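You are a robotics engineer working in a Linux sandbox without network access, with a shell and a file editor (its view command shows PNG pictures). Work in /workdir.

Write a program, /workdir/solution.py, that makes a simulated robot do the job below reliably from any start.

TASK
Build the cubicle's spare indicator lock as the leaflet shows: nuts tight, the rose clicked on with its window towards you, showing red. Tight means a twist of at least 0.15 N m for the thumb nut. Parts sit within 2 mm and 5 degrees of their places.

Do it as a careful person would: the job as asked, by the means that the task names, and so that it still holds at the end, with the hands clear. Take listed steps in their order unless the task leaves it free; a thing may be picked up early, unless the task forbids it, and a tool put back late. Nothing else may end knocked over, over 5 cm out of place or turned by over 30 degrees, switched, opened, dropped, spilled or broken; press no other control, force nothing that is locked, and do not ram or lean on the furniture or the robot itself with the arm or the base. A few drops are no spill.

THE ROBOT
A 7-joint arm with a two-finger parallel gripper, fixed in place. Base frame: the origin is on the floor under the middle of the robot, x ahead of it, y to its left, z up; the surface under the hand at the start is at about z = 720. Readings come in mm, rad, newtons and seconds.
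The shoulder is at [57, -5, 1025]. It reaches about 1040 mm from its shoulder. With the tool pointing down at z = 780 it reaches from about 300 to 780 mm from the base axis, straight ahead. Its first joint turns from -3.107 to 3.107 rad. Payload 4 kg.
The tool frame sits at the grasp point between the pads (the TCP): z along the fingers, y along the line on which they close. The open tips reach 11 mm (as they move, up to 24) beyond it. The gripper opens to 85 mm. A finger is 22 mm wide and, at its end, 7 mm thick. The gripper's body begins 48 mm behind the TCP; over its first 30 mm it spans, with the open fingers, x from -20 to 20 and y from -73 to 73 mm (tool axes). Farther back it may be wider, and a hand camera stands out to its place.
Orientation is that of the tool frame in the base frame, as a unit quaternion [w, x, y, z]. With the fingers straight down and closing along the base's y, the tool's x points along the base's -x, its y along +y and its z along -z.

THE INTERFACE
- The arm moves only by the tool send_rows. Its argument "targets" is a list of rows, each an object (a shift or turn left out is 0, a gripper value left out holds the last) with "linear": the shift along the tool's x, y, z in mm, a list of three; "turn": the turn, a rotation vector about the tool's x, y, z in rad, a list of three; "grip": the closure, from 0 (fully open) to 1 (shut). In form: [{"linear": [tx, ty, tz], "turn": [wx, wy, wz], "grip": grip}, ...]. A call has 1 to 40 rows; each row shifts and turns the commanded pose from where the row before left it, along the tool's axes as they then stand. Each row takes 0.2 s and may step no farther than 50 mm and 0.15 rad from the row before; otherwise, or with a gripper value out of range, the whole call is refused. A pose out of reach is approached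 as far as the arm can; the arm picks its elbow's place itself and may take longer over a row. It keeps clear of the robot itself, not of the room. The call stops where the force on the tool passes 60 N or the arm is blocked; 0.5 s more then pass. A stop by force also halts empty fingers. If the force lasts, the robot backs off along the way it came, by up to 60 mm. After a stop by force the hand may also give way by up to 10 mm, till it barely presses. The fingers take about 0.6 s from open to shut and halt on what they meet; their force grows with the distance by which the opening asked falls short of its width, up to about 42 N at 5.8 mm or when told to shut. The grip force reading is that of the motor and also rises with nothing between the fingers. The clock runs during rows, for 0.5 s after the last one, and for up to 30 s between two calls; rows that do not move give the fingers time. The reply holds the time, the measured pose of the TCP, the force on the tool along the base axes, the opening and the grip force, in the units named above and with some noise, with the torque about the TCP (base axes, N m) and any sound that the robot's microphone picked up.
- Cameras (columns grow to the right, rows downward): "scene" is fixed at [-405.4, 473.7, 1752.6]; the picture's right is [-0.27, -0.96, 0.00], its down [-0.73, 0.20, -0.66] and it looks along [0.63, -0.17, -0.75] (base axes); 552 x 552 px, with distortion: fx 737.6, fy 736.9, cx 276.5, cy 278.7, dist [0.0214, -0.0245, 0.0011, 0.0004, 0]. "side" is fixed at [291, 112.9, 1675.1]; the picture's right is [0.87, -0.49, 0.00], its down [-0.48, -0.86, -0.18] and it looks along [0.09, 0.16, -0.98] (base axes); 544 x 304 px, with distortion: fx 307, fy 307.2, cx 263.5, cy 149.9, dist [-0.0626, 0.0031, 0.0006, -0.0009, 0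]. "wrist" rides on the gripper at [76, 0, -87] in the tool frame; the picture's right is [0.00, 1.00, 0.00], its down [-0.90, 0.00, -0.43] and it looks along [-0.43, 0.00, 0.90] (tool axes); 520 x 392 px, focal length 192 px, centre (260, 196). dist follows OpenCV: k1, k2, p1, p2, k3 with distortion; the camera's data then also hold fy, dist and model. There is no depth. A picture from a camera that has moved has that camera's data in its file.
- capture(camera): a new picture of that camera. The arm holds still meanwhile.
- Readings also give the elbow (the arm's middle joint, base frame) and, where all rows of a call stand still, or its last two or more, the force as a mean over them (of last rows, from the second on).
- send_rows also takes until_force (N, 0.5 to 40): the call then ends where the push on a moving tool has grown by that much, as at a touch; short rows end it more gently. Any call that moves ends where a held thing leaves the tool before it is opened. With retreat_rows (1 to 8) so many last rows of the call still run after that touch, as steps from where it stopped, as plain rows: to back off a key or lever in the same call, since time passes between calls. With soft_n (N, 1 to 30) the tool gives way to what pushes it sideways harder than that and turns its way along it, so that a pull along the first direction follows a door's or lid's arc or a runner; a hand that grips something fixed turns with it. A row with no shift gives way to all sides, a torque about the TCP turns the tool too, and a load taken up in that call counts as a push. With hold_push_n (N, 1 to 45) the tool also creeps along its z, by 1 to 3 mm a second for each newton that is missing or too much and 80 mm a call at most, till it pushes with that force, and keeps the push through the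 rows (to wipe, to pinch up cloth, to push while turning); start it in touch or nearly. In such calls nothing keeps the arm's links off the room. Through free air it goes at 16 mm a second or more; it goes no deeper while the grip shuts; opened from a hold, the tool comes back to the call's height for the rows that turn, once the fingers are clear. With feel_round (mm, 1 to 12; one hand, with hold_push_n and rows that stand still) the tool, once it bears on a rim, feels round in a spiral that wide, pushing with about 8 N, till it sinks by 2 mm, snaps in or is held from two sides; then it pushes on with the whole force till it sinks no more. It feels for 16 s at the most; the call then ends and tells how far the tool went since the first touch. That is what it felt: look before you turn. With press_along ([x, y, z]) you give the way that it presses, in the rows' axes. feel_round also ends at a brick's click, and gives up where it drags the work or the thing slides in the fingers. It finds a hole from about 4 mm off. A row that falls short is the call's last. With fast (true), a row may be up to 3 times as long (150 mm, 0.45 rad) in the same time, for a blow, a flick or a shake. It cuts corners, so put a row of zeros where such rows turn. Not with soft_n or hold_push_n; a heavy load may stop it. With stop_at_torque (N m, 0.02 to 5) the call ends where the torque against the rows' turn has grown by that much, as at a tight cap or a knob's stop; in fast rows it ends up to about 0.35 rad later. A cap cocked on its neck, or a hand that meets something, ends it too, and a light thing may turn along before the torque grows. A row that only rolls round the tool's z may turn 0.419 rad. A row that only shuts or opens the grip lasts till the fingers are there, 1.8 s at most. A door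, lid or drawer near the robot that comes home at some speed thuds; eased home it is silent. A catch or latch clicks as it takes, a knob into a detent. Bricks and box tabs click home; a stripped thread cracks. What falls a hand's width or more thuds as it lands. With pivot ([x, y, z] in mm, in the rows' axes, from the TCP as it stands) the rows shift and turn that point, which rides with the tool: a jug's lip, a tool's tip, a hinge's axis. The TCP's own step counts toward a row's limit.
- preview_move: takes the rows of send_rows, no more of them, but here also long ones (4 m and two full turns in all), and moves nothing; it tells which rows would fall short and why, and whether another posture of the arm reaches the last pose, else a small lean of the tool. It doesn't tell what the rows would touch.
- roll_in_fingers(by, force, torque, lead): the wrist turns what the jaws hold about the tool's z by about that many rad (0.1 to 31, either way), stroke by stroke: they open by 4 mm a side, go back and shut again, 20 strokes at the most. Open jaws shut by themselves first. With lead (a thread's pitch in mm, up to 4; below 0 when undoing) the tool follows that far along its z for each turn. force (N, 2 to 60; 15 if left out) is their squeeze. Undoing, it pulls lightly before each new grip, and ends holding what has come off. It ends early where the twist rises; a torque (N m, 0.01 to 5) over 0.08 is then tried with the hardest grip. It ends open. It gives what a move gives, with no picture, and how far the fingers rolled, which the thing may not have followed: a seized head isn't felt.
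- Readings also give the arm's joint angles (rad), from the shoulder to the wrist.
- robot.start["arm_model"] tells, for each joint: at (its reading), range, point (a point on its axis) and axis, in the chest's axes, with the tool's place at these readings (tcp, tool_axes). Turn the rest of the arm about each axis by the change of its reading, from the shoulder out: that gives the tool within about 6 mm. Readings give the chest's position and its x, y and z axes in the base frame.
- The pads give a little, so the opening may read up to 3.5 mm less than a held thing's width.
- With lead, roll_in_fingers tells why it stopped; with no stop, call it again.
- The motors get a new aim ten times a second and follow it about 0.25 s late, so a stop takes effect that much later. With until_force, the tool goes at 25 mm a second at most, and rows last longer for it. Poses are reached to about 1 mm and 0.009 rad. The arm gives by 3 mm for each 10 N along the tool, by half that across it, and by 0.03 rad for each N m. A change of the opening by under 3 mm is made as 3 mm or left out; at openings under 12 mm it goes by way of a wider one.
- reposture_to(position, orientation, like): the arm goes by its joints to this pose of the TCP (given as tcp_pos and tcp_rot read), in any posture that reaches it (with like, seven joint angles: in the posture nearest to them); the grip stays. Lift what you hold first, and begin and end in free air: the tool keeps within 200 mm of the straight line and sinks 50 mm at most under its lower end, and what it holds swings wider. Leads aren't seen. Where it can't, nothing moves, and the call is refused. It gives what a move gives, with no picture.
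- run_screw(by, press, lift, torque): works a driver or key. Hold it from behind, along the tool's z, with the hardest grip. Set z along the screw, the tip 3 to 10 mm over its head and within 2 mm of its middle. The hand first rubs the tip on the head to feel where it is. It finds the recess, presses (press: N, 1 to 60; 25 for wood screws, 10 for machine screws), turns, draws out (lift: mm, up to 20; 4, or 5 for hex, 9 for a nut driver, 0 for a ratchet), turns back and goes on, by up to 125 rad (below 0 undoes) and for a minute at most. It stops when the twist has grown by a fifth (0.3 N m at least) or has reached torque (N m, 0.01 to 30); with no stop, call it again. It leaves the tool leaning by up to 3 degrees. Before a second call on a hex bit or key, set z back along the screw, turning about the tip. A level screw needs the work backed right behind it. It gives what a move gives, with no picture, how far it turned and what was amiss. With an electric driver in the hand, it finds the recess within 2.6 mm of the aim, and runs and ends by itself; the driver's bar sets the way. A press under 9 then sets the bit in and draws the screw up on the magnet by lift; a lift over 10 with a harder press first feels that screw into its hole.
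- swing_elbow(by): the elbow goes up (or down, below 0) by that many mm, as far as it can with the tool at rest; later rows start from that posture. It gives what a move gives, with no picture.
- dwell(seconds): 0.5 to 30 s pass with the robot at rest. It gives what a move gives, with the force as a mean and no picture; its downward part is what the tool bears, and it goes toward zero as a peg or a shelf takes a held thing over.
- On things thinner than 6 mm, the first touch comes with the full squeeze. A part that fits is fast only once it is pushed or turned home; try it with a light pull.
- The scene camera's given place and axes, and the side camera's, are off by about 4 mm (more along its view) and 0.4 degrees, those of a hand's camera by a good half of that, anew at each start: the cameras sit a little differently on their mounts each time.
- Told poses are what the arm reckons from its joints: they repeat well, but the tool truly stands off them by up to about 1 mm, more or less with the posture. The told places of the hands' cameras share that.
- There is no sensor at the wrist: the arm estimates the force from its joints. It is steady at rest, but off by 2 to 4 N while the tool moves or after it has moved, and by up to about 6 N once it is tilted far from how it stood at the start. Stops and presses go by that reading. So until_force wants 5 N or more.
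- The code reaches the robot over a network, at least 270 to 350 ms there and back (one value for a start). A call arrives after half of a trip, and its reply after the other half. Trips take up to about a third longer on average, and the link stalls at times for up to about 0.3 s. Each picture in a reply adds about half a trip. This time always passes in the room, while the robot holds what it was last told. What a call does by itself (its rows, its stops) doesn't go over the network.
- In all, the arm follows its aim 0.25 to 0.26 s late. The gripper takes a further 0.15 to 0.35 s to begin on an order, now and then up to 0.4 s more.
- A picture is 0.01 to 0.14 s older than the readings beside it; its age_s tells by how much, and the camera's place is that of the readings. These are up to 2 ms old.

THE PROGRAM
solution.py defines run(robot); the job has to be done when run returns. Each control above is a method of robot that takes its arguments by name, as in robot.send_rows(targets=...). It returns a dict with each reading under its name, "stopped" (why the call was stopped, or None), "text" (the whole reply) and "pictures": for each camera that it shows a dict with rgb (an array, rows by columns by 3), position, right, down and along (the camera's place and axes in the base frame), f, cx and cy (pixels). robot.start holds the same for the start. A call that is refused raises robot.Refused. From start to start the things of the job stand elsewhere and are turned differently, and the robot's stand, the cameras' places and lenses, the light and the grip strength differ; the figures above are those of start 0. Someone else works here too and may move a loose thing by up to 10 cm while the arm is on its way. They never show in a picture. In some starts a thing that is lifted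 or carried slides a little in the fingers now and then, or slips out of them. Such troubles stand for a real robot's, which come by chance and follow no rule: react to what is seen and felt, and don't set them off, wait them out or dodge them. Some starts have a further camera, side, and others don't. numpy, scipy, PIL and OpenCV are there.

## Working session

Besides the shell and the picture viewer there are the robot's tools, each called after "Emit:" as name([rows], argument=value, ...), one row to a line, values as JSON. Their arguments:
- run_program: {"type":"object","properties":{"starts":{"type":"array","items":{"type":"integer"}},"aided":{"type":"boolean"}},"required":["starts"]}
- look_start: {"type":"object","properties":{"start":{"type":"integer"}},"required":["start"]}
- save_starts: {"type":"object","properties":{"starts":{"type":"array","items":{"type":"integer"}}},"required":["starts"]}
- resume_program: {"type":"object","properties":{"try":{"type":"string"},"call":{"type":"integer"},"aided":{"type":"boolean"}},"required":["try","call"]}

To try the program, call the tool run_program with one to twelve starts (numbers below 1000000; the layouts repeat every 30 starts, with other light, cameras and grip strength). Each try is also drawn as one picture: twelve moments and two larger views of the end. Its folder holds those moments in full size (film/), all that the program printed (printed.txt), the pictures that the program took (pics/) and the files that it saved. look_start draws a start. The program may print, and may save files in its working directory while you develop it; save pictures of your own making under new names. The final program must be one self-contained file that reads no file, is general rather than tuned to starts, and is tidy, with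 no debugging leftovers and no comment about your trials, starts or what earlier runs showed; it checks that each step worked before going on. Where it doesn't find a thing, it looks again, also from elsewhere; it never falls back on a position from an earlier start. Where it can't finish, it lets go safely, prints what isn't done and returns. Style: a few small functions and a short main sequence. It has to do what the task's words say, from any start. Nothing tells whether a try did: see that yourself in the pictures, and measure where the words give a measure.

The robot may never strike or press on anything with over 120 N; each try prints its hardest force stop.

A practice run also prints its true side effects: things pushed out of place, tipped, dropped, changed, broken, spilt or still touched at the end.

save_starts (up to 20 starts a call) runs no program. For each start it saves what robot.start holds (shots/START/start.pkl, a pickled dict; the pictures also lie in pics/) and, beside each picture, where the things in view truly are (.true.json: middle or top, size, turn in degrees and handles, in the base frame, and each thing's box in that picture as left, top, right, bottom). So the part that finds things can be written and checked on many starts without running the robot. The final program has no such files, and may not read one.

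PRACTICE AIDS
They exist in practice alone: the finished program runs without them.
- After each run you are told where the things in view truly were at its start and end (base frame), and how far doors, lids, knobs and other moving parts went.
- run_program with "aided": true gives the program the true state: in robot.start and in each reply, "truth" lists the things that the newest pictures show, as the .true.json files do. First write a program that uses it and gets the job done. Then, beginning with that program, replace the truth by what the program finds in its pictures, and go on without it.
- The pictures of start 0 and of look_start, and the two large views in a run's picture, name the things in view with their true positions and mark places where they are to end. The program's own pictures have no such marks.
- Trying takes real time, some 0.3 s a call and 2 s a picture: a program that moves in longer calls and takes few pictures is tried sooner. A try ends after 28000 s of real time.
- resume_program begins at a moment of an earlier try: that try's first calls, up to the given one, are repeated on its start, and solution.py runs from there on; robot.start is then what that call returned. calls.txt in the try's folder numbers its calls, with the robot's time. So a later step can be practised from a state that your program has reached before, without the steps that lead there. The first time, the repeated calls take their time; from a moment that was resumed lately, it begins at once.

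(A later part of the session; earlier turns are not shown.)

```bash
cd /workdir; ls; wc -l src/*.py tail.py; cat mk.sh; cat src/a_base.py src/b_shape.py src/c_parts.py
```

```text
body.py
crops.py
dev.py
eng0.py
exp1.py
exp2.py
fit6.pkl
geo.py
hubfit.py
lib.py
lib0.py
mk.sh
mont.py
mounts.pkl
ortho.py
pics
runs
shots
show.sh
solution.py
src
start0
summ.py
t1.py
t10.py
t11.py
t12.py
t13.py
t14.py
t15.py
t16.py
t17.py
t18.py
t19.py
t2.py
t20.py
t21.py
t3.py
t4.py
t5.py
t6.py
t7.py
t8.py
t9.py
tail.py
up.py
v
   96 src/a_base.py
  123 src/b_shape.py
  145 src/c_parts.py
  151 src/d_vision.py
  126 src/e_search.py
  135 src/f_arm.py
  177 src/g_bench.py
   62 src/h_plan.py
  178 src/i_steps.py
   50 tail.py
 1243 total
#!/bin/bash
cd /workdir; out=$1; shift; for f in src/[a-z]_*.py "$@"; do cat $f; echo; echo; done | cat -s | awk 'BEGIN{b=0} /^$/{b++;next} {if(b>0){print ""; if($0 ~ /^(def |class |@|# ---)/ && prev !~ /^# ---/ || ($0 ~ /^[A-Z]/ && prev ~ /^ /)) print ""} b=0; print; prev=$0}' > $out
"""Assembles the cubicle's indicator lock in the leaflet's order.

Lengths are in mm, angles in rad. Poses are 4 x 4 matrices. Each part is found and measured by
matching a model of its edges to the hand camera's pictures.
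"""
import copy
from dataclasses import dataclass
from functools import cache, cached_property
from itertools import islice, product

import cv2
import numpy as np
from numpy.linalg import inv, norm
from scipy.sparse import csr_matrix
from scipy.spatial.transform import Rotation


class Trouble(Exception):
    """A step did not work out."""


# ---------------------------------------------------------------- poses

def spin(vector):
    return Rotation.from_rotvec(vector).as_matrix()


def spin_of(matrix):
    return Rotation.from_matrix(matrix[:3, :3]).as_rotvec()


def pose(place=(0, 0, 0), axes=np.eye(3)):
    m = np.eye(4)
    m[:3, :3], m[:3, 3] = axes, place
    return m


def shift(x=0.0, y=0.0, z=0.0):
    return pose((x, y, z))


def turn(x=0.0, y=0.0, z=0.0):
    return pose(axes=spin((x, y, z)))


def twist(six):
    return pose(six[:3], spin(six[3:]))


def twist_of(m):
    return np.r_[m[:3, 3], spin_of(m)]


def apply(m, points):
    """Maps points by a pose, or by each pose of a stack."""
    if m.ndim == 2:
        return np.asarray(points) @ m[:3, :3].T + m[:3, 3]
    return points @ m[:, :3, :3].transpose(0, 2, 1) + m[:, None, :3, 3]


def wrap(angle):
    return (angle + np.pi) % (2 * np.pi) - np.pi


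def heading(m):
    return np.arctan2(m[..., 1, 0], m[..., 0, 0])


def tilt(m):
    return np.arccos(np.clip(m[..., 2, 2], -1, 1))


def levelled(m):
    return pose(m[:3, 3]) @ turn(z=heading(m))


def apart(a, b):
    """The distance and the angle between two poses."""
    return norm((a - b)[:3, 3]), norm(spin_of(inv(a) @ b))


def grid(*axes):
    return np.stack(np.meshgrid(*axes, indexing="ij"), -1).reshape(-1, len(axes)).astype(float)


def round_about(count):
    return np.arange(count) * 2 * np.pi / count


def second(pair):
    return pair[1]


DOWN = turn(x=np.pi)


# ---------------------------------------------------------------- shapes

GREY, BRASS, RED, BLUE, GREEN = range(8, 13)


class Shape:
    """Boxes and upright cylinders, with points sampled along the edges that show."""

    def __init__(self):
        self.boxes, self.cylinders, self.guards, self.spots = [], [], [], np.zeros((0, 4))
        self.points, self.tangents = np.zeros((0, 3)), np.zeros((0, 3))

    @staticmethod
    def steps(length):
        count = max(2, int(length / 1.3))
        return (np.arange(count) + 0.5) / count

    def edge(self, points, tangents):
        self.points, self.tangents = np.vstack([self.points, points]), np.vstack([self.tangents, tangents])
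        return self

    def line(self, a, b):
        way = np.subtract(b, a)
        t = self.steps(norm(way))[:, None]
        return self.edge(a + t * way, 0 * t + way / norm(way))

    def arc(self, x, y, r, z, start=0.0, span=2 * np.pi):
        a = start + span * self.steps(r * span)
        return self.edge(np.c_[x + r * np.cos(a), y + r * np.sin(a), z + 0 * a], np.c_[-np.sin(a), np.cos(a), 0 * a])

    def loop(self, corners, z):
        for a, b in zip(corners, corners[1:] + corners[:1]):
            self.line((*a, z), (*b, z))
        return self

    def rect(self, x0, x1, y0, y1, z):
        return self.loop([(x0, y0), (x1, y0), (x1, y1), (x0, y1)], z)

    def solid(self, x0, x1, y0, y1, z0, z1):
        self.boxes.append(np.sort([[x0, y0, z0], [x1, y1, z1]], axis=0))
        return self

    def box(self, x0, x1, y0, y1, z0, z1):
        for x, y in (x0, y0), (x0, y1), (x1, y0), (x1, y1):
            self.line((x, y, z0), (x, y, z1))
        return self.solid(x0, x1, y0, y1, z0, z1).rect(x0, x1, y0, y1, z0).rect(x0, x1, y0, y1, z1)

    def rod(self, x, y, r, z0, z1):
        self.cylinders.append((x, y, r, z0, z1))
        return self

    def cylinder(self, x, y, r, z0, z1):
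        return self.rod(x, y, r, z0, z1).arc(x, y, r, z0).arc(x, y, r, z1)

    def guard(self, x, y, r, z0, z1):
        """A cylinder that is in the fingers' way but hides nothing."""
        self.guards.append((x, y, r, z0, z1))
        return self

    def paint(self, colour, xs, ys, zs):
        """Notes spots within the shape at which it shows a colour."""
        self.spots = np.vstack([self.spots, grid(xs, ys, zs, [colour])])
        return self

    @cached_property
    def middle(self):
        return (self.points.min(0) + self.points.max(0)) / 2

    @cached_property
    def radius(self):
        return norm(self.points - self.middle, axis=1).max()

    def outline(self, eyes, every=1):
        """Edge points and their directions, as seen from each of the eyes."""
        points, tangents = [np.tile(self.points[::every], (len(eyes), 1, 1))], [self.tangents[::every]]
        for x, y, r, z0, z1 in self.cylinders:
            dx, dy, t = eyes[:, :1] - x, eyes[:, 1:2] - y, self.steps((z1 - z0) / every)
            for side in -1, 1:
                a = np.arctan2(dy, dx) + side * np.arccos(r / np.maximum(r, np.hypot(dx, dy))) + 0 * t
                points.append(np.stack([x + r * np.cos(a), y + r * np.sin(a), z0 + (z1 - z0) * t + 0 * a], -1))
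                tangents.append(np.tile([0, 0, 1.0], (len(t), 1)))
        return np.concatenate(points, 1), np.vstack(tangents)

    def hides(self, points, eye, skin=0.06):
        """Whether a solid lies between each point and the eye."""
        ray = eye - points + 1e-7
        hidden = np.zeros(ray.shape[:-1], bool)
        for low, high in self.boxes:
            enter, leave = 0, 1
            for k in range(3):
                a, b = (low[k] + skin - points[..., k]) / ray[..., k], (high[k] - skin - points[..., k]) / ray[..., k]
                enter, leave = np.maximum(enter, np.minimum(a, b)), np.minimum(leave, np.maximum(a, b))
            hidden |= enter < leave
        flat = (ray[..., :2] ** 2).sum(-1)
        for x, y, r, z0, z1 in self.cylinders:
            q = points[..., :2] - (x, y)
            middle = -(q * ray[..., :2]).sum(-1) / flat
            half = np.sqrt((middle ** 2 - ((q ** 2).sum(-1) - (r - skin) ** 2) / flat).clip(0))
            a, b = (z0 + skin - points[..., 2]) / ray[..., 2], (z1 - skin - points[..., 2]) / ray[..., 2]
            hidden |= (np.maximum(middle - half, np.minimum(a, b)).clip(0)
                       < np.minimum(middle + half, np.maximum(a, b)).clip(max=1))
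        return hidden

    def distance(self, points):
        """From each point to the nearest solid, below zero inside."""
        gaps = [abs(points - (low + high) / 2) - (high - low) / 2 for low, high in self.boxes]
        gaps += [np.stack([norm(points[..., :2] - (x, y), axis=-1) - r,
                           abs(points[..., 2] - (z0 + z1) / 2) - (z1 - z0) / 2], -1)
                 for x, y, r, z0, z1 in self.cylinders + self.guards]
        return np.min([norm(g.clip(0), axis=-1) + g.max(-1).clip(max=0) for g in gaps], axis=0)




def clearance(points, things):
    """From each point to the nearest of the things, which are pairs of a shape and its pose."""
    least = np.full(len(points), 99.0)
    for shape, at in things:
        local = apply(inv(at), points)
        near = norm(local - shape.middle, axis=1) < shape.radius + 60
        if near.any():
            least[near] = np.minimum(least[near], shape.distance(local[near]))
    return least
def case_shape():
    s = Shape().box(-85, 85, -43, 43, 0, 10).solid(-65, 65, -28, 28, 10, 14).solid(-65, -62.1, -28, 28, 10, 27.7)
    half = [(62.1, 8.6), (65, 8.6), (65, 28), (-65, 28)]
    s.loop(half + [(x, -y) for x, y in half[::-1]] + [(62.1, -25.1), (-62.1, -25.1), (-62.1, 25.1), (62.1, 25.1)], 27.7)
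    s.cylinder(-14, 0, 10, 14, 17.8).arc(-14, 0, 6.3, 17.8)
    for k in -1, 1:
        s.solid(-65, 65, 25.1 * k, 28 * k, 10, 27.7).solid(62.1, 65, 8.6 * k, 28 * k, 10, 27.7)
        s.box(22, 28, 8.4 * k, 11.9 * k, 14, 21).rod(-36, 9 * k, 2, 14, 22)
        s.cylinder(53 * k, 16 * k, 4.5, 14, 27.9).rod(53 * k, 16 * k, 2.5, 27.9, 41)
    return s.paint(GREY, (-80, -30, 30, 80), (-38, 0, 38), [9])


def block_shape():
    s = Shape().box(-5.95, 5.95, -14.95, 14.95, 0, 12.8).box(5.7, 11.3, -2.9, 2.9, 5, 12.6)
    s.paint(GREY, (-4, 4), (-13, -4, 4, 13), (2, 11)).paint(GREY, [9], [0], [9])
    return s.arc(0, 9, 2.25, 12.8).arc(0, -9, 2.25, 12.8)


def hub_shape():
    s = Shape().cylinder(0, 0, 5.75, 0.4, 4.2).cylinder(0, 0, 8.95, 4.2, 7.6).rod(0, 0, 7.85, 7.6, 17.7)
    s.arc(0, 0, 7.85, 7.6).rod(0, 0, 6.9, 17.7, 18.45).arc(0, 0, 7.2, 18.55).rect(-3.1, 3.1, -3.1, 3.1, 18.8)
    s.paint(BRASS, (-4.5, 4.5), (-4.5, 4.5), (6, 11, 16)).paint(BRASS, (11, 14, 18), (-2.8, 2.8), [6.3])
    return s.box(8, 20.4, -4.5, 4.5, 5, 7.7).cylinder(16.4, 0, 2.1, 7.7, 12.5)


def bar_shape():
    s = Shape().box(-22.1, 40.9, -7.8, 7.8, 0, 13).box(-41.15, -22.1, -10, 10, 9.2, 13.25)
    return s.rect(-38.3, -32.2, -5.9, 5.9, 13.25).paint(GREY, (-27, -15, 0, 20, 38), (-6, 6), (9, 12))


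def cover_shape():
    s = Shape().solid(-65, 65, -28, 28, 0, 2).rect(-65, 65, -28, 28, 2).arc(-14, 0, 8.5, 2)
    s.paint(GREY, (-61, -30, 0, 30, 61), (-24, 24), [1]).guard(-14, 0, 20.6, 2, 4.6)
    return s.arc(53, 16, 3, 2).arc(-53, -16, 3, 2).arc(-14, 0, 18.1, 4.6).arc(-14, 0, 20.6, 4.6)


def nut_shape():
    s = Shape().cylinder(0, 0, 10, 0, 12).arc(0, 0, 2.6, 12).arc(0, 0, 2.6, 0)
    return s.paint(BRASS, (-5.5, 5.5), (-5.5, 5.5), (2, 6, 10))


def disc_shape():
    s = Shape().cylinder(0, 0, 17, 10, 18).line((-17, 0, 18), (17, 0, 18)).box(-3, 3, -3, 3, 0, 10)
    return s.paint(RED, (-10, 0, 10), (-10, -4), [17]).paint(BLUE, (-10, 0, 10), (4, 10), [17])


def rose_shape():
    s = Shape().cylinder(0, 0, 24, 0, 12.6).rod(0, 0, 22.5, 12.6, 14.2).arc(0, 0, 22.5, 14.2)
    s.paint(GREY, (-15, 15), (-15, 0, 15), (3, 12))
    start, span = np.radians(-129), np.radians(78)
    for _ in range(3):  # the window alone tells the turn, so it counts threefold
        s.arc(0, 0, 7.6, 14.2, start, span).arc(0, 0, 16.2, 14.2, start, span)
        for a in start, start + span:
            s.line(*[(r * np.cos(a), r * np.sin(a), 14.2) for r in (7.6, 16.2)])
    return s


def board_shape():
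    """The work board with its rests, and the table under it."""
    s = Shape().solid(-289, 289, -133.5, 133.5, -9, 0).rect(-288.7, 288.7, -133.3, 133.3, 0).solid(-700, 700, -180, 400, -60, -9)
    return s.solid(-60, 60, -98, -52, 0, 8).rod(-220, -65, 11.5, 0, 5).rod(145, 10, 11.5, 0, 12.5)


def tip_depth(gap):
    """How far the fingertips reach beyond the TCP at this opening."""
    return np.sqrt(56 ** 2 - (gap / 2 - 6) ** 2) - 31.9


def finger_shape(gap):
    """What hides things from the hand camera, in the tool frame."""
    s, tip = Shape().solid(-35, 35, -45, 45, -140, -48), tip_depth(gap)
    for k in -1, 1:
        s.solid(-12, 12, k * (gap / 2 + 0.5), k * (gap / 2 + 10), tip - 40, tip + 1)
        s.solid(-21, 21, k * max(gap / 2 - 6, 8), k * (gap / 2 + 40), -70, tip - 36)
    return s


def pad_shape():
    """The edges of the wide open pads, in the tool frame."""
    s = Shape()
    for k in -1, 1:
        s.line((11, 49.3 * k, -24), (11, 49.3 * k, 8)).line((11, 44.25 * k, -24), (11, 44.25 * k, 5))
        s.line((-10.75, 42.6 * k, -24), (-10.75, 42.6 * k, 5.5)).line((-5, 42.6 * k, 11.5), (5, 42.6 * k, 11.5))
        s.line((11, 44.6 * k, -25.75), (11, 48.3 * k, -25.75)).line((11, 44.6 * k, 8.75), (11, 48.3 * k, 8.75))
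    return s


@cache
def hand_points(*gaps):
    """Points on the hand and wrist, with the fingers at each of these openings, in the tool frame."""
    points = [grid((45, 70, 98), (0, 45), (-72, -100, -125)), grid((-40, 0, 40), (0, 45), (-120, -190, -260, -340))]
    for gap in gaps:
        y, tip = gap / 2, tip_depth(gap)
        points += [grid(np.linspace(-11, 11, 7), (y, y + 3.4, y + 6.8), tip - np.array([0, 3, 6, 10, 16, 24]))]
        points += [grid((-8, 0, 8), [y + 3 + 0.4 * up], [tip - up]) for up in (13, 19, 26, 37)]
        points += [grid((-20, 0, 20), (0, 20, y + 31), (-35, -48, -78))]
    return np.vstack([np.vstack(points) * (1, side, 1) for side in (-1, 1)])


@dataclass(eq=False)
class Part:
    name: str
    shape: Shape
    seat: tuple  # where it belongs, in the case's frame
    depth: float  # from where it first meets what takes it, down to its seat
    slack: float  # how far above its seat it may be let go
    holds: list  # for each: the point to grip, the width there, and the turns about z of the grip
    at: np.ndarray = None  # where it was last seen
    fitted: bool = False
    decoys: tuple = ()  # places where a close look didn't show it

    @cached_property
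    def grasps(self):
        """Poses of the tool in the part's frame, with the widths gripped and how awkward they are."""
        leans, sides, bites = np.radians([0, 8, 15, 23, 32, 41, 50, 65, 80, 95]), (0, 2, 4, 6, 8), (5, 3, 1.5, 8, 11)
        poses, widths, costs = [], [], []
        for rank, (point, width, yaws) in enumerate(self.holds):
            turns = shift(*point) @ np.array([turn(z=yaw) for yaw in yaws])
            for lean, side, bite in product({*leans, *-leans}, {*sides, *np.negative(sides)}, bites):
                poses += list(turns @ turn(y=lean) @ shift(side, 0, tip_depth(width) - bite) @ DOWN)
                costs += [0.5 * rank + 0.8 * abs(lean) + 0.03 * abs(side) + 0.02 * abs(bite - 5)] * len(yaws)
                widths += [width] * len(yaws)
        return np.array(poses), np.array(widths), np.array(costs)


def lock_parts():
    """In the leaflet's order. Seated, all are turned like the case."""
    ways, all_round = round_about(2), round_about(24)
    return [
        Part("click block", block_shape(), (-36, 0, 14), 9, 6.3, [((0, 0, 10), 30, ways), ((2.7, 0, 10), 17.3, ways + np.pi / 2)]),
        Part("crank hub", hub_shape(), (-14, 0, 14), 4, 1.8, [((0, 0, 15), 15.6, all_round)]),
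        Part("latch bar", bar_shape(), (37.75, 0, 14), 14, 4, [((-1, 0, 11), 15.8, ways)]),
        Part("cover", cover_shape(), (0, 0, 28), 14, 7, [((0, 0, -0.5), 56, ways)]),
        Part("left nut", NUT, (-53, -16, 36), 6, 2, [((0, 0, 6.5), 20, all_round)]),
        Part("right nut", NUT, (53, 16, 36), 6, 2, [((0, 0, 6.5), 20, all_round)]),
        Part("disc", disc_shape(), (-14, 0, 23), 10, 6, [((0, 0, 15), 34, all_round)]),
        Part("rose", rose_shape(), (-14, 0, 30), 12, 2.2, [((0, 0, 7), 48, all_round)])]


CASE, NUT, BOARD, PADS = case_shape(), nut_shape(), board_shape(), pad_shape()
LEAFLET, LEAFLET_PLACE = Shape().box(-350, 350, 0, 60, -20, 320), shift(0, 134, -9) @ turn(x=-np.pi / 6)
BOARD_HEIGHT = 729
TOLD_MOUNT = shift(75.8, 0, -86.65) @ turn(y=-0.4447) @ turn(z=np.pi / 2)
```

```bash
cd /workdir; cat src/d_vision.py src/e_search.py
```

```text
# ---------------------------------------------------------------- fitting shapes to pictures

def hues(rgb):
    """For each pixel, as logarithms: red over green, blue over green, and green."""
    r, g, b = np.log(cv2.GaussianBlur(rgb.astype(np.float32), (0, 0), 0.8) + 8).transpose(2, 0, 1)
    return np.dstack([r - g, b - g, g])


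def colours(hue):
    """How surely each pixel is GREY, BRASS, RED, BLUE and GREEN."""
    def above(value, limit):
        return (0.5 + (value - limit) / 0.14).clip(0, 1)
    r, b = hue[..., 0], hue[..., 1]
    red, blue = above(r, 0.45) * above(b, -0.3), above(b, 0.45)
    brass, green = above(-b, 0.36) * above(r, -0.15), above(-r, 0.22) * (1 - blue)
    return [1 - np.max([brass, red, blue, green], axis=0), brass, red, blue, green]


class View:
    """A picture, with the poses of its camera and of the tool."""

    def __init__(self, picture, mount=TOLD_MOUNT, gap=85.0):
        axes = Rotation.from_matrix(np.c_[picture["right"], picture["down"], picture["along"]]).as_matrix()
        self.tool = pose(picture["position"], axes) @ inv(TOLD_MOUNT)
        self.camera, self.fingers = self.tool @ mount, finger_shape(gap)
        self.rgb, self.f = picture["rgb"], picture["f"]
        self.centre = np.array([picture["cx"], picture["cy"]]) - 0.5
        light = (self.rgb.astype(np.float32) + 4) ** 1.8
        sharp, gain = cv2.GaussianBlur(light, (0, 0), 0.6), cv2.GaussianBlur(light, (0, 0), 4) ** -0.72 / 115
        self.slopes = cv2.Scharr(sharp, -1, 1, 0) * gain, cv2.Scharr(sharp, -1, 0, 1) * gain

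    @cached_property
    def hues(self):
        return hues(self.rgb)

    @cached_property
    def layers(self):
        """Maps of the edges in eight directions, then of the colours."""
        (gx, gy), angles = self.slopes, np.arange(8) * np.pi / 8
        total = (gx ** 2 + gy ** 2).sum(-1) + 1e-6
        edges = [((gx * np.cos(a) + gy * np.sin(a)) ** 2).sum(-1) ** 2 / total / (total + 0.25) for a in angles]
        edges = [cv2.GaussianBlur(cv2.dilate(e, np.ones((3, 3))), (0, 0), 0.8) for e in edges]
        return np.array(edges + colours(self.hues), np.float32)

    @cached_property
    def busy(self):
        """Where edges run in crossing directions, as round a part and not along a table's edge."""
        gx, gy = self.slopes
        xx, xy, yy = (gx * gx).sum(-1), (gx * gy).sum(-1), (gy * gy).sum(-1)
        xx, xy, yy = (cv2.GaussianBlur(a * (xx + yy) / ((xx + yy) ** 2 + 0.3), (0, 0), 6) for a in (xx, xy, yy))
        return (14 * (xx + yy - np.hypot(xx - yy, 2 * xy)) - 0.5).clip(0, 1)

    def pixels(self, local):
        return self.centre + self.f * local[..., :2] / local[..., 2:].clip(1)

    def project(self, points):
        return self.pixels(apply(inv(self.camera), points))

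    def shows(self, points, others=()):
        """Whether each point lies in the picture, behind neither the fingers nor other things."""
        uv = self.project(points)
        seen = (uv > 4).all(-1) & (uv < np.array(self.rgb.shape[1::-1]) - 5).all(-1)
        for shape, at in [(self.fingers, self.tool), *others]:
            seen &= ~shape.hides(apply(inv(at), points), apply(inv(at), self.camera[:3, 3]))
        return seen

    def outline(self, shape, poses, others=(), every=1):
        """For each pose: edge points (camera frame), their pixels and normals, and which show."""
        local = inv(self.camera) @ poses
        eyes = inv(local)[:, :3, 3]
        points, tangents = shape.outline(eyes, every)
        seen = ~shape.hides(points, eyes[:, None]) & self.shows(apply(poses, points), others)
        near = apply(local, points)
        uv = self.pixels(near)
        along = self.pixels(apply(local, points + 0.1 * tangents)) - uv
        return near, uv, along[..., ::-1] * (1, -1) / (norm(along, axis=-1, keepdims=True) + 1e-9), seen

    def nearest_edges(self, uv, normals, reach):
        """How far along its normal the likeliest edge lies from each pixel, and how clear it is."""
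        steps = np.arange(-np.ceil(2.5 * reach), np.ceil(2.5 * reach) + 0.1, 0.25)
        nx, ny = normals.T.astype(np.float32)[..., None]
        lines = [(uv[:, :1] + side * ny + steps * nx, uv[:, 1:] - side * nx + steps * ny) for side in (-0.7, 0.7)]
        gx, gy = (sum(cv2.remap(slope, *np.float32(line), cv2.INTER_CUBIC) for line in lines) / 2 for slope in self.slopes)
        across = ((gx * nx[..., None] + gy * ny[..., None]) ** 2).sum(-1)
        total, slope = (gx ** 2 + gy ** 2).sum(-1) + 1e-6, np.sqrt(across)
        before, here, after = slope[:, :-2], slope[:, 1:-1], slope[:, 2:]
        clear = ((here >= before) & (here > after)) * ((across / total) ** 2 * across / (across + 0.12))[:, 1:-1]
        best = np.arange(len(uv)), (clear * np.exp(-0.5 * (steps[1:-1] / reach) ** 2)).argmax(1)
        fine = (before - after)[best] / np.minimum((before - 2 * here + after)[best], -1e-6)
        return steps[1:-1][best[1]] + 0.125 * fine.clip(-1, 1), clear[best]

    def match(self, shape, at, reach, others=()):
        """Edge offsets, their weights, and how twists of the shape and the camera change them."""
        near, uv, normals, seen = (a[0] for a in self.outline(shape, at[None], others))
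        if not seen.any():
            return np.zeros(0), np.zeros(0), np.zeros((0, 12))
        near, uv, normals = near[seen], uv[seen], normals[seen]
        offsets, clear = self.nearest_edges(uv, normals, reach)
        pull = np.c_[normals, -(normals * near[:, :2]).sum(1) / near[:, 2]] * self.f / near[:, 2:]
        own = inv(at) @ self.camera
        own_pull = pull @ own[:3, :3].T
        rates = np.c_[own_pull, np.cross(apply(own, near), own_pull), -pull, -np.cross(near, pull)]
        return offsets, clear / (1 + (offsets / (0.6 * reach)) ** 2) ** 2, rates


def matches(views, shape, at, reach, others=()):
    return [np.concatenate(a) for a in zip(*(view.match(shape, at, reach, others) for view in views))]


def agreement(views, shape, at, others=()):
    """From 0 to 1: the share of the shape's edges that the pictures bear out."""
    _, weights, _ = matches(views, shape, at, 1.5, others)
    return weights.sum() / (len(weights) + 5)


def fit(views, shape, guess, spread, reaches=(3, 2, 1.5, 1, 1), others=(), frame=np.eye(4)):
    """The pose that lays the shape's edges on the pictures'.

    spread: how far it may be from the guess, along and about the axes of frame (given in the shape's)."""
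    at, stiffness = guess, 1 / np.array(spread, float) ** 2
    carry = np.array([twist_of(frame @ twist(1e-4 * e) @ inv(frame)) for e in np.eye(6)]).T / 1e-4
    for reach in reaches:
        offsets, weights, rates = matches(views, shape, at, reach, others)
        rates = rates[:, :6] @ carry
        pulls = rates.T @ (weights * offsets) - stiffness * twist_of(inv(guess @ frame) @ at @ frame)
        step = np.linalg.solve(rates.T @ (weights[:, None] * rates) + np.diag(stiffness), pulls)
        at = at @ frame @ twist(step) @ inv(frame)
    return at


def best_fit(views, shape, guesses, spread, others=(), reaches=(3, 2, 1.5, 1, 1)):
    """Of the fits from each of the guesses, the one that agrees best, and how well."""
    fits = [fit(views, shape, guess, spread, reaches, others) for guess in guesses]
    return max(((at, agreement(views, shape, at, others)) for at in fits), key=second)


def fit_mount(views, shape, at):
    """The camera's pose on the tool, from views all round a level thing and from the open pads."""
    stiffness = 1 / np.array([50, 50, 50, 0.005, 0.005, 1, 3, 3, 4, 0.005, 0.005, 0.005]) ** 2
    mount, total, pad_views = TOLD_MOUNT, np.zeros(12), [copy.copy(view) for view in views]
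    for reach, pads in [(reach, 0) for reach in (8, 8, 6, 6, 4, 4, 3, 2, 1.5, 1)] + [(reach, 1) for reach in (2, 2, 1.5, 1, 1, 1)]:
        for view, pad_view in zip(views, pad_views):
            view.camera, pad_view.camera, pad_view.fingers = view.tool @ mount, mount, Shape()
        offsets, weights, rates = matches(pad_views, PADS, np.eye(4), reach)
        of_pads = offsets, pads * weights, rates * np.repeat([0, 1], 6)
        offsets, weights, rates = (np.concatenate(a) for a in zip(of_pads, matches(views, shape, at, reach)))
        weights = weights / reach ** 2
        step = np.linalg.solve(rates.T @ (weights[:, None] * rates) + np.diag(stiffness),
                               rates.T @ (weights * offsets) - stiffness * total)
        at, mount, total = at @ twist(step[:6]), mount @ twist(step[6:]), total + step
    return at, mount
# ---------------------------------------------------------------- searching pictures for shapes

def even_turns(count):
    """Orientations spread evenly over all there are."""
    s = np.arange(count) + 0.5
    a, b, r = 2 * np.pi * s / np.sqrt(2), 2 * np.pi * s / 1.533751168755204, s / count
    halves = np.sqrt(r) * [np.sin(a), np.cos(a)], np.sqrt(1 - r) * [np.sin(b), np.cos(b)]
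    return Rotation.from_quat(np.vstack(halves).T).as_matrix()


UPRIGHT, ANYHOW = spin(np.outer(np.arange(90) * np.pi / 45, (0, 0, 1))), even_turns(4000)
LEVEL, LOOSE = [5, 5, 2, 0.01, 0.01, 0.2], [5, 5, 5, 0.3, 0.3, 0.3]


def sums(view, layer, uv, seen, steps):
    """For each pose and each step across the picture: the sum of the layers under the pose's points."""
    _, height, width = view.layers.shape
    cells = (layer * height + uv[..., 1].round()) * width + uv[..., 0].round()
    cells, columns = np.unique(cells[seen].astype(int), return_inverse=True)
    counts = csr_matrix((np.ones(len(columns), np.float32), (np.nonzero(seen)[0], columns)), (len(uv), len(cells)))
    return counts @ view.layers.take(cells[:, None] + steps.round().astype(int) @ (1, width), mode="clip")


def colour_sums(view, shape, poses, others, steps):
    spots = apply(poses, shape.spots[:, :3])
    seen = view.shows(spots, others)
    return sums(view, shape.spots[:, 3], view.project(spots), seen, steps), seen.sum(1, keepdims=True)


def brass_overlap(view, shape, at, others):
    """The area common to the shape and the brass around it in the picture, and the area of either."""
    across, eye = np.linspace(-1, 1, 41) * (shape.radius + 8), view.camera[:3, 3]
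    patch = apply(at, shape.middle) + grid(across, across, [0]) @ view.camera[:3, :3].T
    patch = patch[view.shows(patch, others)]
    inside = shape.hides(apply(inv(at), 2 * patch - eye), apply(inv(at), eye))
    x, y = view.project(patch).round().astype(int).T
    return np.minimum(view.layers[BRASS, y, x], inside).sum(), np.maximum(view.layers[BRASS, y, x], inside).sum()


def likeness(views, shape, at, others=()):
    """How well the pictures bear out the shape's edges and colours at this pose, from 0 to 1."""
    edges = agreement(views, shape, at, others)
    if BRASS in shape.spots[:, 3]:
        common, either = np.sum([brass_overlap(view, shape, at, others) for view in views], axis=0)
        return np.sqrt(edges) * common / (either + 1)
    hits, count = np.sum([colour_sums(view, shape, at[None], others, np.zeros((1, 2))) for view in views], axis=0)
    return edges * hits.sum() / max(1, count.sum())


def rough_poses(views, shape, place, turns, others, keep):
    """The likeliest of these orientations, each with the shape's middle moved to the best spot near place."""
    poses = np.tile(np.eye(4), (len(turns), 1, 1))
    poses[:, :3, :3], poses[:, :3, 3] = turns, place - turns @ shape.middle
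    reach = np.arange(-(6 + shape.radius // 8 * 2), 7 + shape.radius // 8 * 2, 2)
    moves, totals = grid(reach, reach, (-9, -4.5, 0, 4.5)), [0, 1, 0, 1]
    for view in views:
        steps = view.project(place + moves) - view.project(place)
        _, uv, normals, seen = view.outline(shape, poses, others, every=len(shape.points) // 70 + 1)
        layer = np.round(np.arctan2(normals[..., 1], normals[..., 0]) * 8 / np.pi) % 8
        new = sums(view, layer, uv, seen, steps), seen.sum(1, keepdims=True), *colour_sums(view, shape, poses, others, steps)
        totals = [a + b for a, b in zip(totals, new)]
    score, found = totals[0] / totals[1] * totals[2] / totals[3], []
    for i in np.argsort(-score.max(1)):
        if all(np.trace(at[:3, :3].T @ turns[i]) < 2.8 for at in found):
            found.append(shift(*moves[score[i].argmax()]) @ poses[i])
            if len(found) == keep:
                break
    return found


def search(views, shape, place, upright, others, solids):
    """The best pose with the shape's middle near place and the shape resting on the solids, and its likeness."""
    views = sorted((view for view in views if view.shows(place[None]).all()),
                   key=lambda view: norm(view.camera[:3, 3] - place))[:4]
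    if not views:
        return None, 0
    turns, spread, keep = (UPRIGHT, LEVEL, 3) if upright else (ANYHOW, LOOSE, 14)
    middle = pose(shape.middle)

    def polished(at, reaches=(3, 2, 1.5, 1, 1)):
        at = fit(views, shape, at, spread, reaches, others, middle)
        rests = abs(clearance(apply(at, shape.points), solids).min()) < 4.5
        upside_down = tilt(at) > 2.2 and shape is not NUT
        return at, rests * likeness(views, shape, at, others) * (1 - 0.15 * upside_down)

    best, _ = max(map(polished, rough_poses(views, shape, place, turns, others, keep)), key=second)
    twins = [np.eye(4), turn(z=np.pi)] + [turn(x=np.pi), turn(y=np.pi)] * (not upright)
    return max((polished(best @ middle @ twin @ inv(middle), (2, 2, 1.5, 1.5, 1, 1, 1)) for twin in twins), key=second)


def likely_places(views, board, shape, others):
    """The spots on and around the board that show most of the shape's colours, best first."""
    us, vs = np.arange(-402, 403, 3), np.arange(-162, 130, 3)
    cells, own = grid(us, vs, [2]), np.unique(shape.spots[:, 3]).astype(int)
    points, beside = apply(board, cells), (abs(cells[:, :2]) > (286, 131)).any(1)
    total, count = np.zeros(len(cells)), np.full(len(cells), 0.3)
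    for view in views:
        x, y = view.project(points).round().astype(int).T
        seen = view.shows(points) & (y < view.centre[1] + 8)
        count[seen] += 1
        seen[seen] = view.shows(points[seen], others)
        x, y = x[seen], y[seen]
        total[seen] += view.layers[own[:, None], y, x].max(0) * np.where(beside[seen] & (GREY in own), view.busy[y, x], 1)
    total[clearance(points + (0, 0, 3), others) < 7] = 0
    share = cv2.GaussianBlur((total / count).reshape(len(us), -1), (0, 0), shape.radius / 8, borderType=cv2.BORDER_CONSTANT).ravel()
    while share.max() > 0.05:
        best = points[share.argmax()]
        share[norm(points - best, axis=1) < 0.7 * shape.radius + 9] = 0
        yield best + (0, 0, shape.middle[2] - 2)


def board_in(picture, height):
    """The pose of the green board's top, with y away from the robot, or None unless all of it shows."""
    span = np.arange(-1200, 1201, 3)
    ray = grid(span, span, [height]).reshape(len(span), -1, 3) - picture["position"]
    uv = ray @ np.c_[picture["right"], picture["down"]] / (ray @ picture["along"]).clip(1)[..., None]
    bend = 1 + picture.get("dist", [0])[0] * (uv ** 2).sum(-1, keepdims=True).clip(max=2)
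    uv = uv * bend * picture["f"] + (picture["cx"] - 0.5, picture["cy"] - 0.5)
    green = colours(hues(cv2.remap(picture["rgb"], uv.astype(np.float32), None, cv2.INTER_LINEAR)))[-1] > 0.5
    green = cv2.morphologyEx(green.astype(np.uint8), cv2.MORPH_OPEN, np.ones((5, 5)))
    for contour in cv2.findContours(green.T.copy(), cv2.RETR_EXTERNAL, cv2.CHAIN_APPROX_SIMPLE)[0]:
        middle, size, degrees = cv2.minAreaRect(contour)
        if (abs(np.sort(size) * 3 / (267, 577) - 1) < 0.08).all():
            at = shift(*(np.array(middle) * 3 - 1200), height) @ turn(z=np.radians(degrees + 90 * (size[0] < size[1])))
            return at if at[:2, 1] @ at[:2, 3] > 0 else at @ turn(z=np.pi)
    return None
```

```bash
cd /workdir; cat src/f_arm.py src/g_bench.py
```

```text
# ---------------------------------------------------------------- the arm

class Arm:
    """Moves the tool to poses in the base frame and takes pictures with the hand camera."""

    def __init__(self, robot):
        self.robot, self.reading = robot, robot.start
        self.mount, self.offset, self.snaps = TOLD_MOUNT, np.zeros(3), 0
        self.aim = self.tool
        model = robot.start["arm_model"]
        first, shoulder, _, elbow, _, wrist, _ = np.array(model["point"])
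        self.shoulder = np.add(robot.start["chest position"], (*first[:2], shoulder[2]))
        self.span, self.hand = norm(elbow - shoulder) + norm(wrist - elbow) - 7, norm(model["tcp"] - wrist)

    @property
    def tool(self):
        w, x, y, z = self.reading["tcp_rot"]
        return pose(self.reading["tcp_pos"] + self.offset, Rotation.from_quat([x, y, z, w]).as_matrix())

    @property
    def gap(self):
        return self.reading["finger_gap"]

    def bearing(self, at):
        return np.arctan2(at[..., 1, 3] - self.shoulder[1], at[..., 0, 3] - self.shoulder[0])

    def wrist(self, at):
        """From the shoulder to the wrist, with the tool at this pose."""
        return at[..., :3, 3] - self.hand * at[..., :3, 2] - self.shoulder

    def strain(self, poses):
        """How awkward each pose of the tool is for the arm; infinite where it can't be taken."""
        lean, wrist = np.pi - tilt(poses), self.wrist(poses)
        beyond = (norm(wrist, axis=-1) - self.span).clip(0) / self.hand
        cramped = (330 - norm(wrist[..., :2], axis=-1)).clip(0) / 100
        rolled = (abs(wrap(heading(poses) - self.bearing(poses))) - 2.3).clip(0)
        cost = 0.3 * lean + 0.6 * lean ** 2 + 12 * beyond + 2 * cramped ** 2 + 0.8 * rolled ** 2
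        return np.where((lean < 0.95) & (beyond < 0.08) & (cramped < 0.75), cost, np.inf)

    def reaching(self, target, pivot):
        """The least tilt about pivot that brings the target within reach."""
        bearing = self.bearing(target)
        for angle in np.arange(0, 0.9, 0.005):
            lean = pose(pivot) @ turn(angle * np.sin(bearing), -angle * np.cos(bearing)) @ pose(-pivot)
            if norm(self.wrist(lean @ target)) < self.span:
                break
        return lean

    def lean_and_roll(self, at):
        """The tool's lean from straight down, and its roll from facing away from the robot."""
        axis = np.cross((0, 0, -1.0), at[:3, 2])
        lean = axis / (norm(axis) + 1e-12) * np.arctan2(norm(axis), -at[2, 2])
        return lean, wrap(heading(spin(-lean) @ at[:3, :3]) - self.bearing(at))

    def path(self, start, end, step):
        """Poses along a straight line, rolling the way that keeps the wrist off its stops."""
        (lean0, roll0), (lean1, roll1) = self.lean_and_roll(start), self.lean_and_roll(end)
        roll, joint = wrap(roll1 - roll0), self.reading["joint angles"][6]
        if abs(roll) > 0.3:
            roll = wrap(joint + roll) - joint
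        sweep, way = roll + wrap(self.bearing(end) - self.bearing(start)), (end - start)[:3, 3]
        count = int(max(norm(way) / step, (abs(sweep) + norm(lean1 - lean0)) / 0.145)) + 1
        return np.array([pose(start[:3, 3] + t * way, spin(lean0 + t * (lean1 - lean0)))
                         @ turn(z=roll0 + self.bearing(start) + t * sweep) @ DOWN for t in np.arange(count + 1) / count])

    def call(self, control, **arguments):
        """Returns why the call was stopped, or None."""
        self.reading = getattr(self.robot, control)(**arguments)
        self.snaps += any("heard" in line and "snap" in line for line in self.reading["text"].splitlines())
        return self.reading["stopped"]

    def move(self, *targets, step=45, **options):
        """Goes through the targets. Returns why that ended early, or None."""
        rows, stopped = [], None
        for start, end in zip((self.aim, *targets), targets):
            poses = self.path(start, end, step)
            rows += [{"linear": m[:3, 3].tolist(), "turn": spin_of(m).tolist()} for m in inv(poses[:-1]) @ poses[1:]]
        while rows and not stopped:
            rows, stopped = rows[40:], self.call("send_rows", targets=rows[:40], **options)
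            if not stopped and "out of reach" in self.reading["text"]:
                stopped = "out of reach"
        self.aim = self.tool if stopped else targets[-1]
        return stopped

    def go(self, *targets, step=45):
        """A move that nothing should stop."""
        stopped = self.move(*targets, step=step)
        if stopped:
            raise Trouble(f"the move ended early: {stopped}")

    def settle(self, target, within=0.35):
        """Goes to the target and comes at it again until the joints' friction leaves it close."""
        self.go(target, step=15)
        for _ in range(5):
            error = (target - self.tool)[:3, 3] * (1, 1, 0)
            dbg("    settle", error.round(2))  #DBG
            if norm(error) < within:
                break
            self.aim, away = pose(-0.8 * error) @ self.aim, pose(-3 * target[:3, 2] - 2 * self.wrist(target) / self.span) @ target
            self.go(away, away, away, target)

    def feel(self, reach, push):
        """Presses straight down, feeling round for the way in."""
        self.call("send_rows", targets=[{}] * 3, hold_push_n=push, feel_round=reach, press_along=(-self.tool[2, :3]).tolist())
        self.aim = self.tool
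        dbg("    felt", [l for l in self.reading["text"].split("\n") if "went" in l])  #DBG

    def open_to(self, gap):
        self.call("send_rows", targets=[{"grip": float(np.clip(1 - gap / 85, 0, 1))}])

    def look(self):
        picture = self.robot.capture(camera="wrist")["pictures"]["wrist"]
        view = View(picture, self.mount, self.gap)
        drift = 0.4 * (view.tool - self.tool)[:3, 3]
        self.offset, self.aim = self.offset + drift, pose(drift) @ self.aim
        return view

    def viewpoint(self, place, yaw, height, back):
        """A pose of the tool so high over place and so far back from it, with the camera on the side of yaw."""
        target = pose(place) @ turn(z=yaw) @ shift(-back, 0, height) @ DOWN
        return self.reaching(shift(z=10) @ target, place) @ target

    def twisted(self):
        joints = self.reading["joint angles"]
        return abs(joints[2]) > 1.3 or abs(joints[4]) > 1.4 or joints[5] < 0

    def untwist(self, target):
        """Goes to the target by the joints, ending with the elbow up and the wrist bent down."""
        x, y, z, w = Rotation.from_matrix(target[:3, :3]).as_quat()
        like = [self.bearing(target), 0.6, 0, 1.4, 0, 1.1, self.lean_and_roll(target)[1]]
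        stopped = self.call("reposture_to", position=(target[:3, 3] - self.offset).tolist(),
                            orientation=[w, x, y, z], like=np.array(like).tolist())
        self.aim = self.tool
        if stopped:
            raise Trouble(f"the change of posture ended early: {stopped}")
# ---------------------------------------------------------------- knowing where things are

class Bench:
    """Where the board, the case and the parts are, and what the hand holds."""

    def __init__(self, arm):
        self.arm, self.parts = arm, lock_parts()
        self.board = self.case = None
        self.load = self.grasp = self.refuge = None  # the part held, the tool's pose on it, and where to put it down

    def things(self, but=None):
        known = [(CASE, self.case)] + [(part.shape, part.at) for part in self.parts if part is not but]
        return [(shape, at) for shape, at in known if at is not None]

    def solids(self, but=None):
        return [(BOARD, self.board), (LEAFLET, self.board @ LEAFLET_PLACE), *self.things(but)]

    def seat(self, part):
        return self.case @ shift(*part.seat)

    def home(self):
        return self.arm.viewpoint(apply(self.board, (0, -25, 0)), heading(self.board) + np.pi / 2, 273, 4)

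    def travel(self, target, descend=True):
        """Goes up, across and down to the target, keeping the hand and its load clear."""
        arm, points = self.arm, hand_points(round(self.arm.gap))
        if self.load:
            points = np.vstack([points, apply(inv(self.grasp), self.load.shape.points[::5])])
        for height in self.board[2, 3] + np.arange(32, 300, 8):
            ends = [shift(z=max(0, height - apply(at, points)[:, 2].min())) @ at for at in (arm.aim, target)]
            up, over, down = (arm.reaching(at, at[:3, 3]) @ at for at in (*ends, target))
            if clearance(apply(arm.path(up, over, 12), points).reshape(-1, 3), self.solids()).min() > 10:
                break
        arm.go(up, up, over, *[over, down] * descend, step=25 if self.load else 45)

    def view(self, place, yaw, height, back):
        self.travel(self.arm.viewpoint(place, yaw, height, back), descend=False)
        return self.arm.look()

    def views_round(self, place, count):
        """Close pictures of place while the tool makes half a turn over it."""
        arm = self.arm
        first = wrap(heading(arm.tool) - arm.bearing(pose(place))).clip(-2.8, 2.8)
        first = first if abs(first) > 0.4 else 0.4
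        yaws = arm.bearing(pose(place)) + first - np.sign(first) * np.linspace(0, np.pi, count)
        return [self.view(place, yaw, 52, 0) for yaw in yaws]

    def move_case(self, at):
        for part in self.parts:
            if part.fitted:
                part.at = levelled(at) @ inv(self.case) @ part.at
        self.case = levelled(at)

    def track_case(self, views, hiding=()):
        """Brings the case's pose up to date. Returns whether it is still about where it was."""
        others = [*self.things()[1:], *hiding]
        spread = [5, 5, 0.5 if len(views) > 1 else 0.02, 0.001, 0.001, 0.1]
        guesses = self.case, fit(views, CASE, self.case, spread, (8, 6, 4), others)
        at, score = best_fit(views, CASE, guesses, spread, others)
        dbg("  case", len(views), f6(inv(self.case) @ at), round(score, 2))  #DBG
        if score > 0.3:
            self.move_case(at)
        return score > 0.3


def find_board(bench):
    """Finds the board with the room's cameras, and then from above it."""
    arm, pictures = bench.arm, bench.arm.robot.start["pictures"]
    for sideways in 0, 250, -250, 0:
        found = [at for at in (board_in(picture, BOARD_HEIGHT) for picture in pictures.values()) if at is not None]
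        if found:
            break
        arm.go(shift(450, sideways, BOARD_HEIGHT + 330) @ DOWN)
        pictures = {name: arm.robot.capture(camera=name)["pictures"][name] for name in pictures}
    else:
        raise Trouble("the work board is not to be seen")
    bench.board = found[0]
    bench.travel(bench.home())
    if arm.twisted():
        arm.untwist(bench.home())
    closer = board_in(arm.robot.capture(camera="wrist")["pictures"]["wrist"], BOARD_HEIGHT)
    if closer is not None:
        bench.board = closer


def overview(bench):
    """Pictures of all of the board and the table around it, from two sides."""
    spots = [(u, 0) for u in (-280, -120, 40, 200)] + [(u, np.pi) for u in (280, 120, -40, -200)]
    return [bench.view(apply(bench.board, (u, -20, 0)), heading(bench.board) + yaw, 103, 38) for u, yaw in spots]


def best_find(views, shape, places, upright, others, solids):
    """The likeliest pose of the shape at one of the places, and its likeness."""
    best = None, 0
    for place in places:
        if best[1] < 0.45:
            best = max(best, search(views, shape, place, upright, others, solids), key=second)
    return best


def find_case(bench, views):
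    """Finds the case in the pictures of the board and then from close by."""
    places = islice(likely_places(views, bench.board, CASE, ()), 3)
    at, score = best_find(views, CASE, places, True, (), bench.solids()[:1])
    dbg("rough case", at is not None and f6(inv(bench.board) @ at), round(score, 2))  #DBG
    if score < 0.1:
        raise Trouble("the case is not to be seen")
    bench.move_case(at)


def calibrate(bench):
    """Measures how the hand camera sits, on the flat cover, and then finds everything."""
    arm, cover, views = bench.arm, bench.parts[3], overview(bench)
    find_case(bench, views)
    places = (place + (0, 0, 6) for place in islice(likely_places(views, bench.board, cover.shape, bench.things()), 2))
    at, score = best_find(views, cover.shape, places, True, bench.things(), bench.solids())
    if score < 0.15:
        raise Trouble("the cover is not to be seen")
    close, over = [], shift(*at[:3, 3] + (0, 0, 55)) @ turn(z=arm.bearing(at) + np.pi / 2)
    for yaw, lean in (np.pi, 0), (-2.2, 0), (-1.1, 0), (0, 0), (0, 0.45):
        bench.travel(over @ turn(y=lean) @ turn(z=yaw) @ DOWN @ shift(x=-30))
        close.append(arm.look())
    at, mount = fit_mount(close, cover.shape, levelled(at))
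    dbg("mount", f6(inv(TOLD_MOUNT) @ mount), "cover", f6(at), round(score, 2), np.round([agreement([v], cover.shape, at) for v in close], 2))  #DBG
    if min(agreement([view], cover.shape, at) for view in close) < 0.35:
        raise Trouble("the pictures of the cover do not agree")
    arm.mount, cover.at = mount, at
    for view in views:
        view.camera = view.tool @ mount
    find_case(bench, views)
    if not bench.track_case(bench.views_round(apply(bench.case, CASE.middle), 2)):
        raise Trouble("the case is not where it was")
    board = shift(z=bench.case[2, 3] - bench.board[2, 3]) @ bench.board
    guesses = [board @ shift(*way) for way in grid((-4, 4), (-7, -2.5, 2.5, 7))]
    bench.board, score = best_fit(views, BOARD, guesses, [9, 9, 0.01, 1e-4, 1e-4, 0.05])
    dbg("board", f6(bench.board), f6(inv(board) @ bench.board), round(score, 2), "case", f6(inv(bench.board) @ bench.case))  #DBG
    identify(bench, views)


def identify(bench, views):
    """Finds the loose parts in the pictures: first where they were, then standing, then lying anyhow."""
    loose = [bench.parts[i] for i in (3, 6, 4, 5, 1, 7, 2, 0) if not bench.parts[i].fitted]
    for part in loose:
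        if part.at is not None:
            at = fit(views, part.shape, part.at, [2, 2, 1, 0.02, 0.02, 0.05], others=bench.things(part))
            part.at = at if likeness(views, part.shape, at, bench.things(part)) > 0.3 else None
    for upright in True, False:
        for part in loose:
            if part.at is None:
                places = likely_places(views, bench.board, part.shape, bench.things())
                places = (place for place in places if all(norm(place - decoy) > 25 for decoy in part.decoys))
                at, score = best_find(views, part.shape, islice(places, 7), upright, bench.things(), bench.solids())
                dbg("  find", part.name, upright, round(score, 2), at is not None and f6(inv(bench.board) @ at))  #DBG
                part.at = at if score > 0.3 else None


def survey(bench):
    bench.arm.open_to(85)
    views = overview(bench)
    if not bench.track_case(views):
        find_case(bench, views)
    identify(bench, views)


def examine(bench, part):
    """Finds the part's pose from close by, or forgets where it is if it isn't there."""
    place, others, solids = apply(part.at, part.shape.middle), bench.things(part), bench.solids(part)
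    views = bench.views_round(place, 3)
    standing, plain = search(views, part.shape, place, True, others, solids)
    lying, odd = search(views, part.shape, place, False, others, solids) if plain < 0.55 else (None, 0)
    dbg("  examine", part.name, *[f"{s:.2f} {f6(inv(bench.board) @ at)}" for at, s in ((standing, plain), (lying, odd)) if s])  #DBG
    if max(plain, odd) < 0.3:
        part.at = None
        raise Trouble(f"the {part.name} is not where it was")
    at = standing if plain > 0.87 * odd else lying
    at = at @ shift(z=12) @ DOWN if part.shape is NUT and tilt(at) > np.pi / 2 else at
    part.at = fit(views, part.shape, levelled(at), [3, 3, 3, 0.001, 0.001, 0.1], (1.5, 1, 1), others) if tilt(at) < 0.06 else at
```

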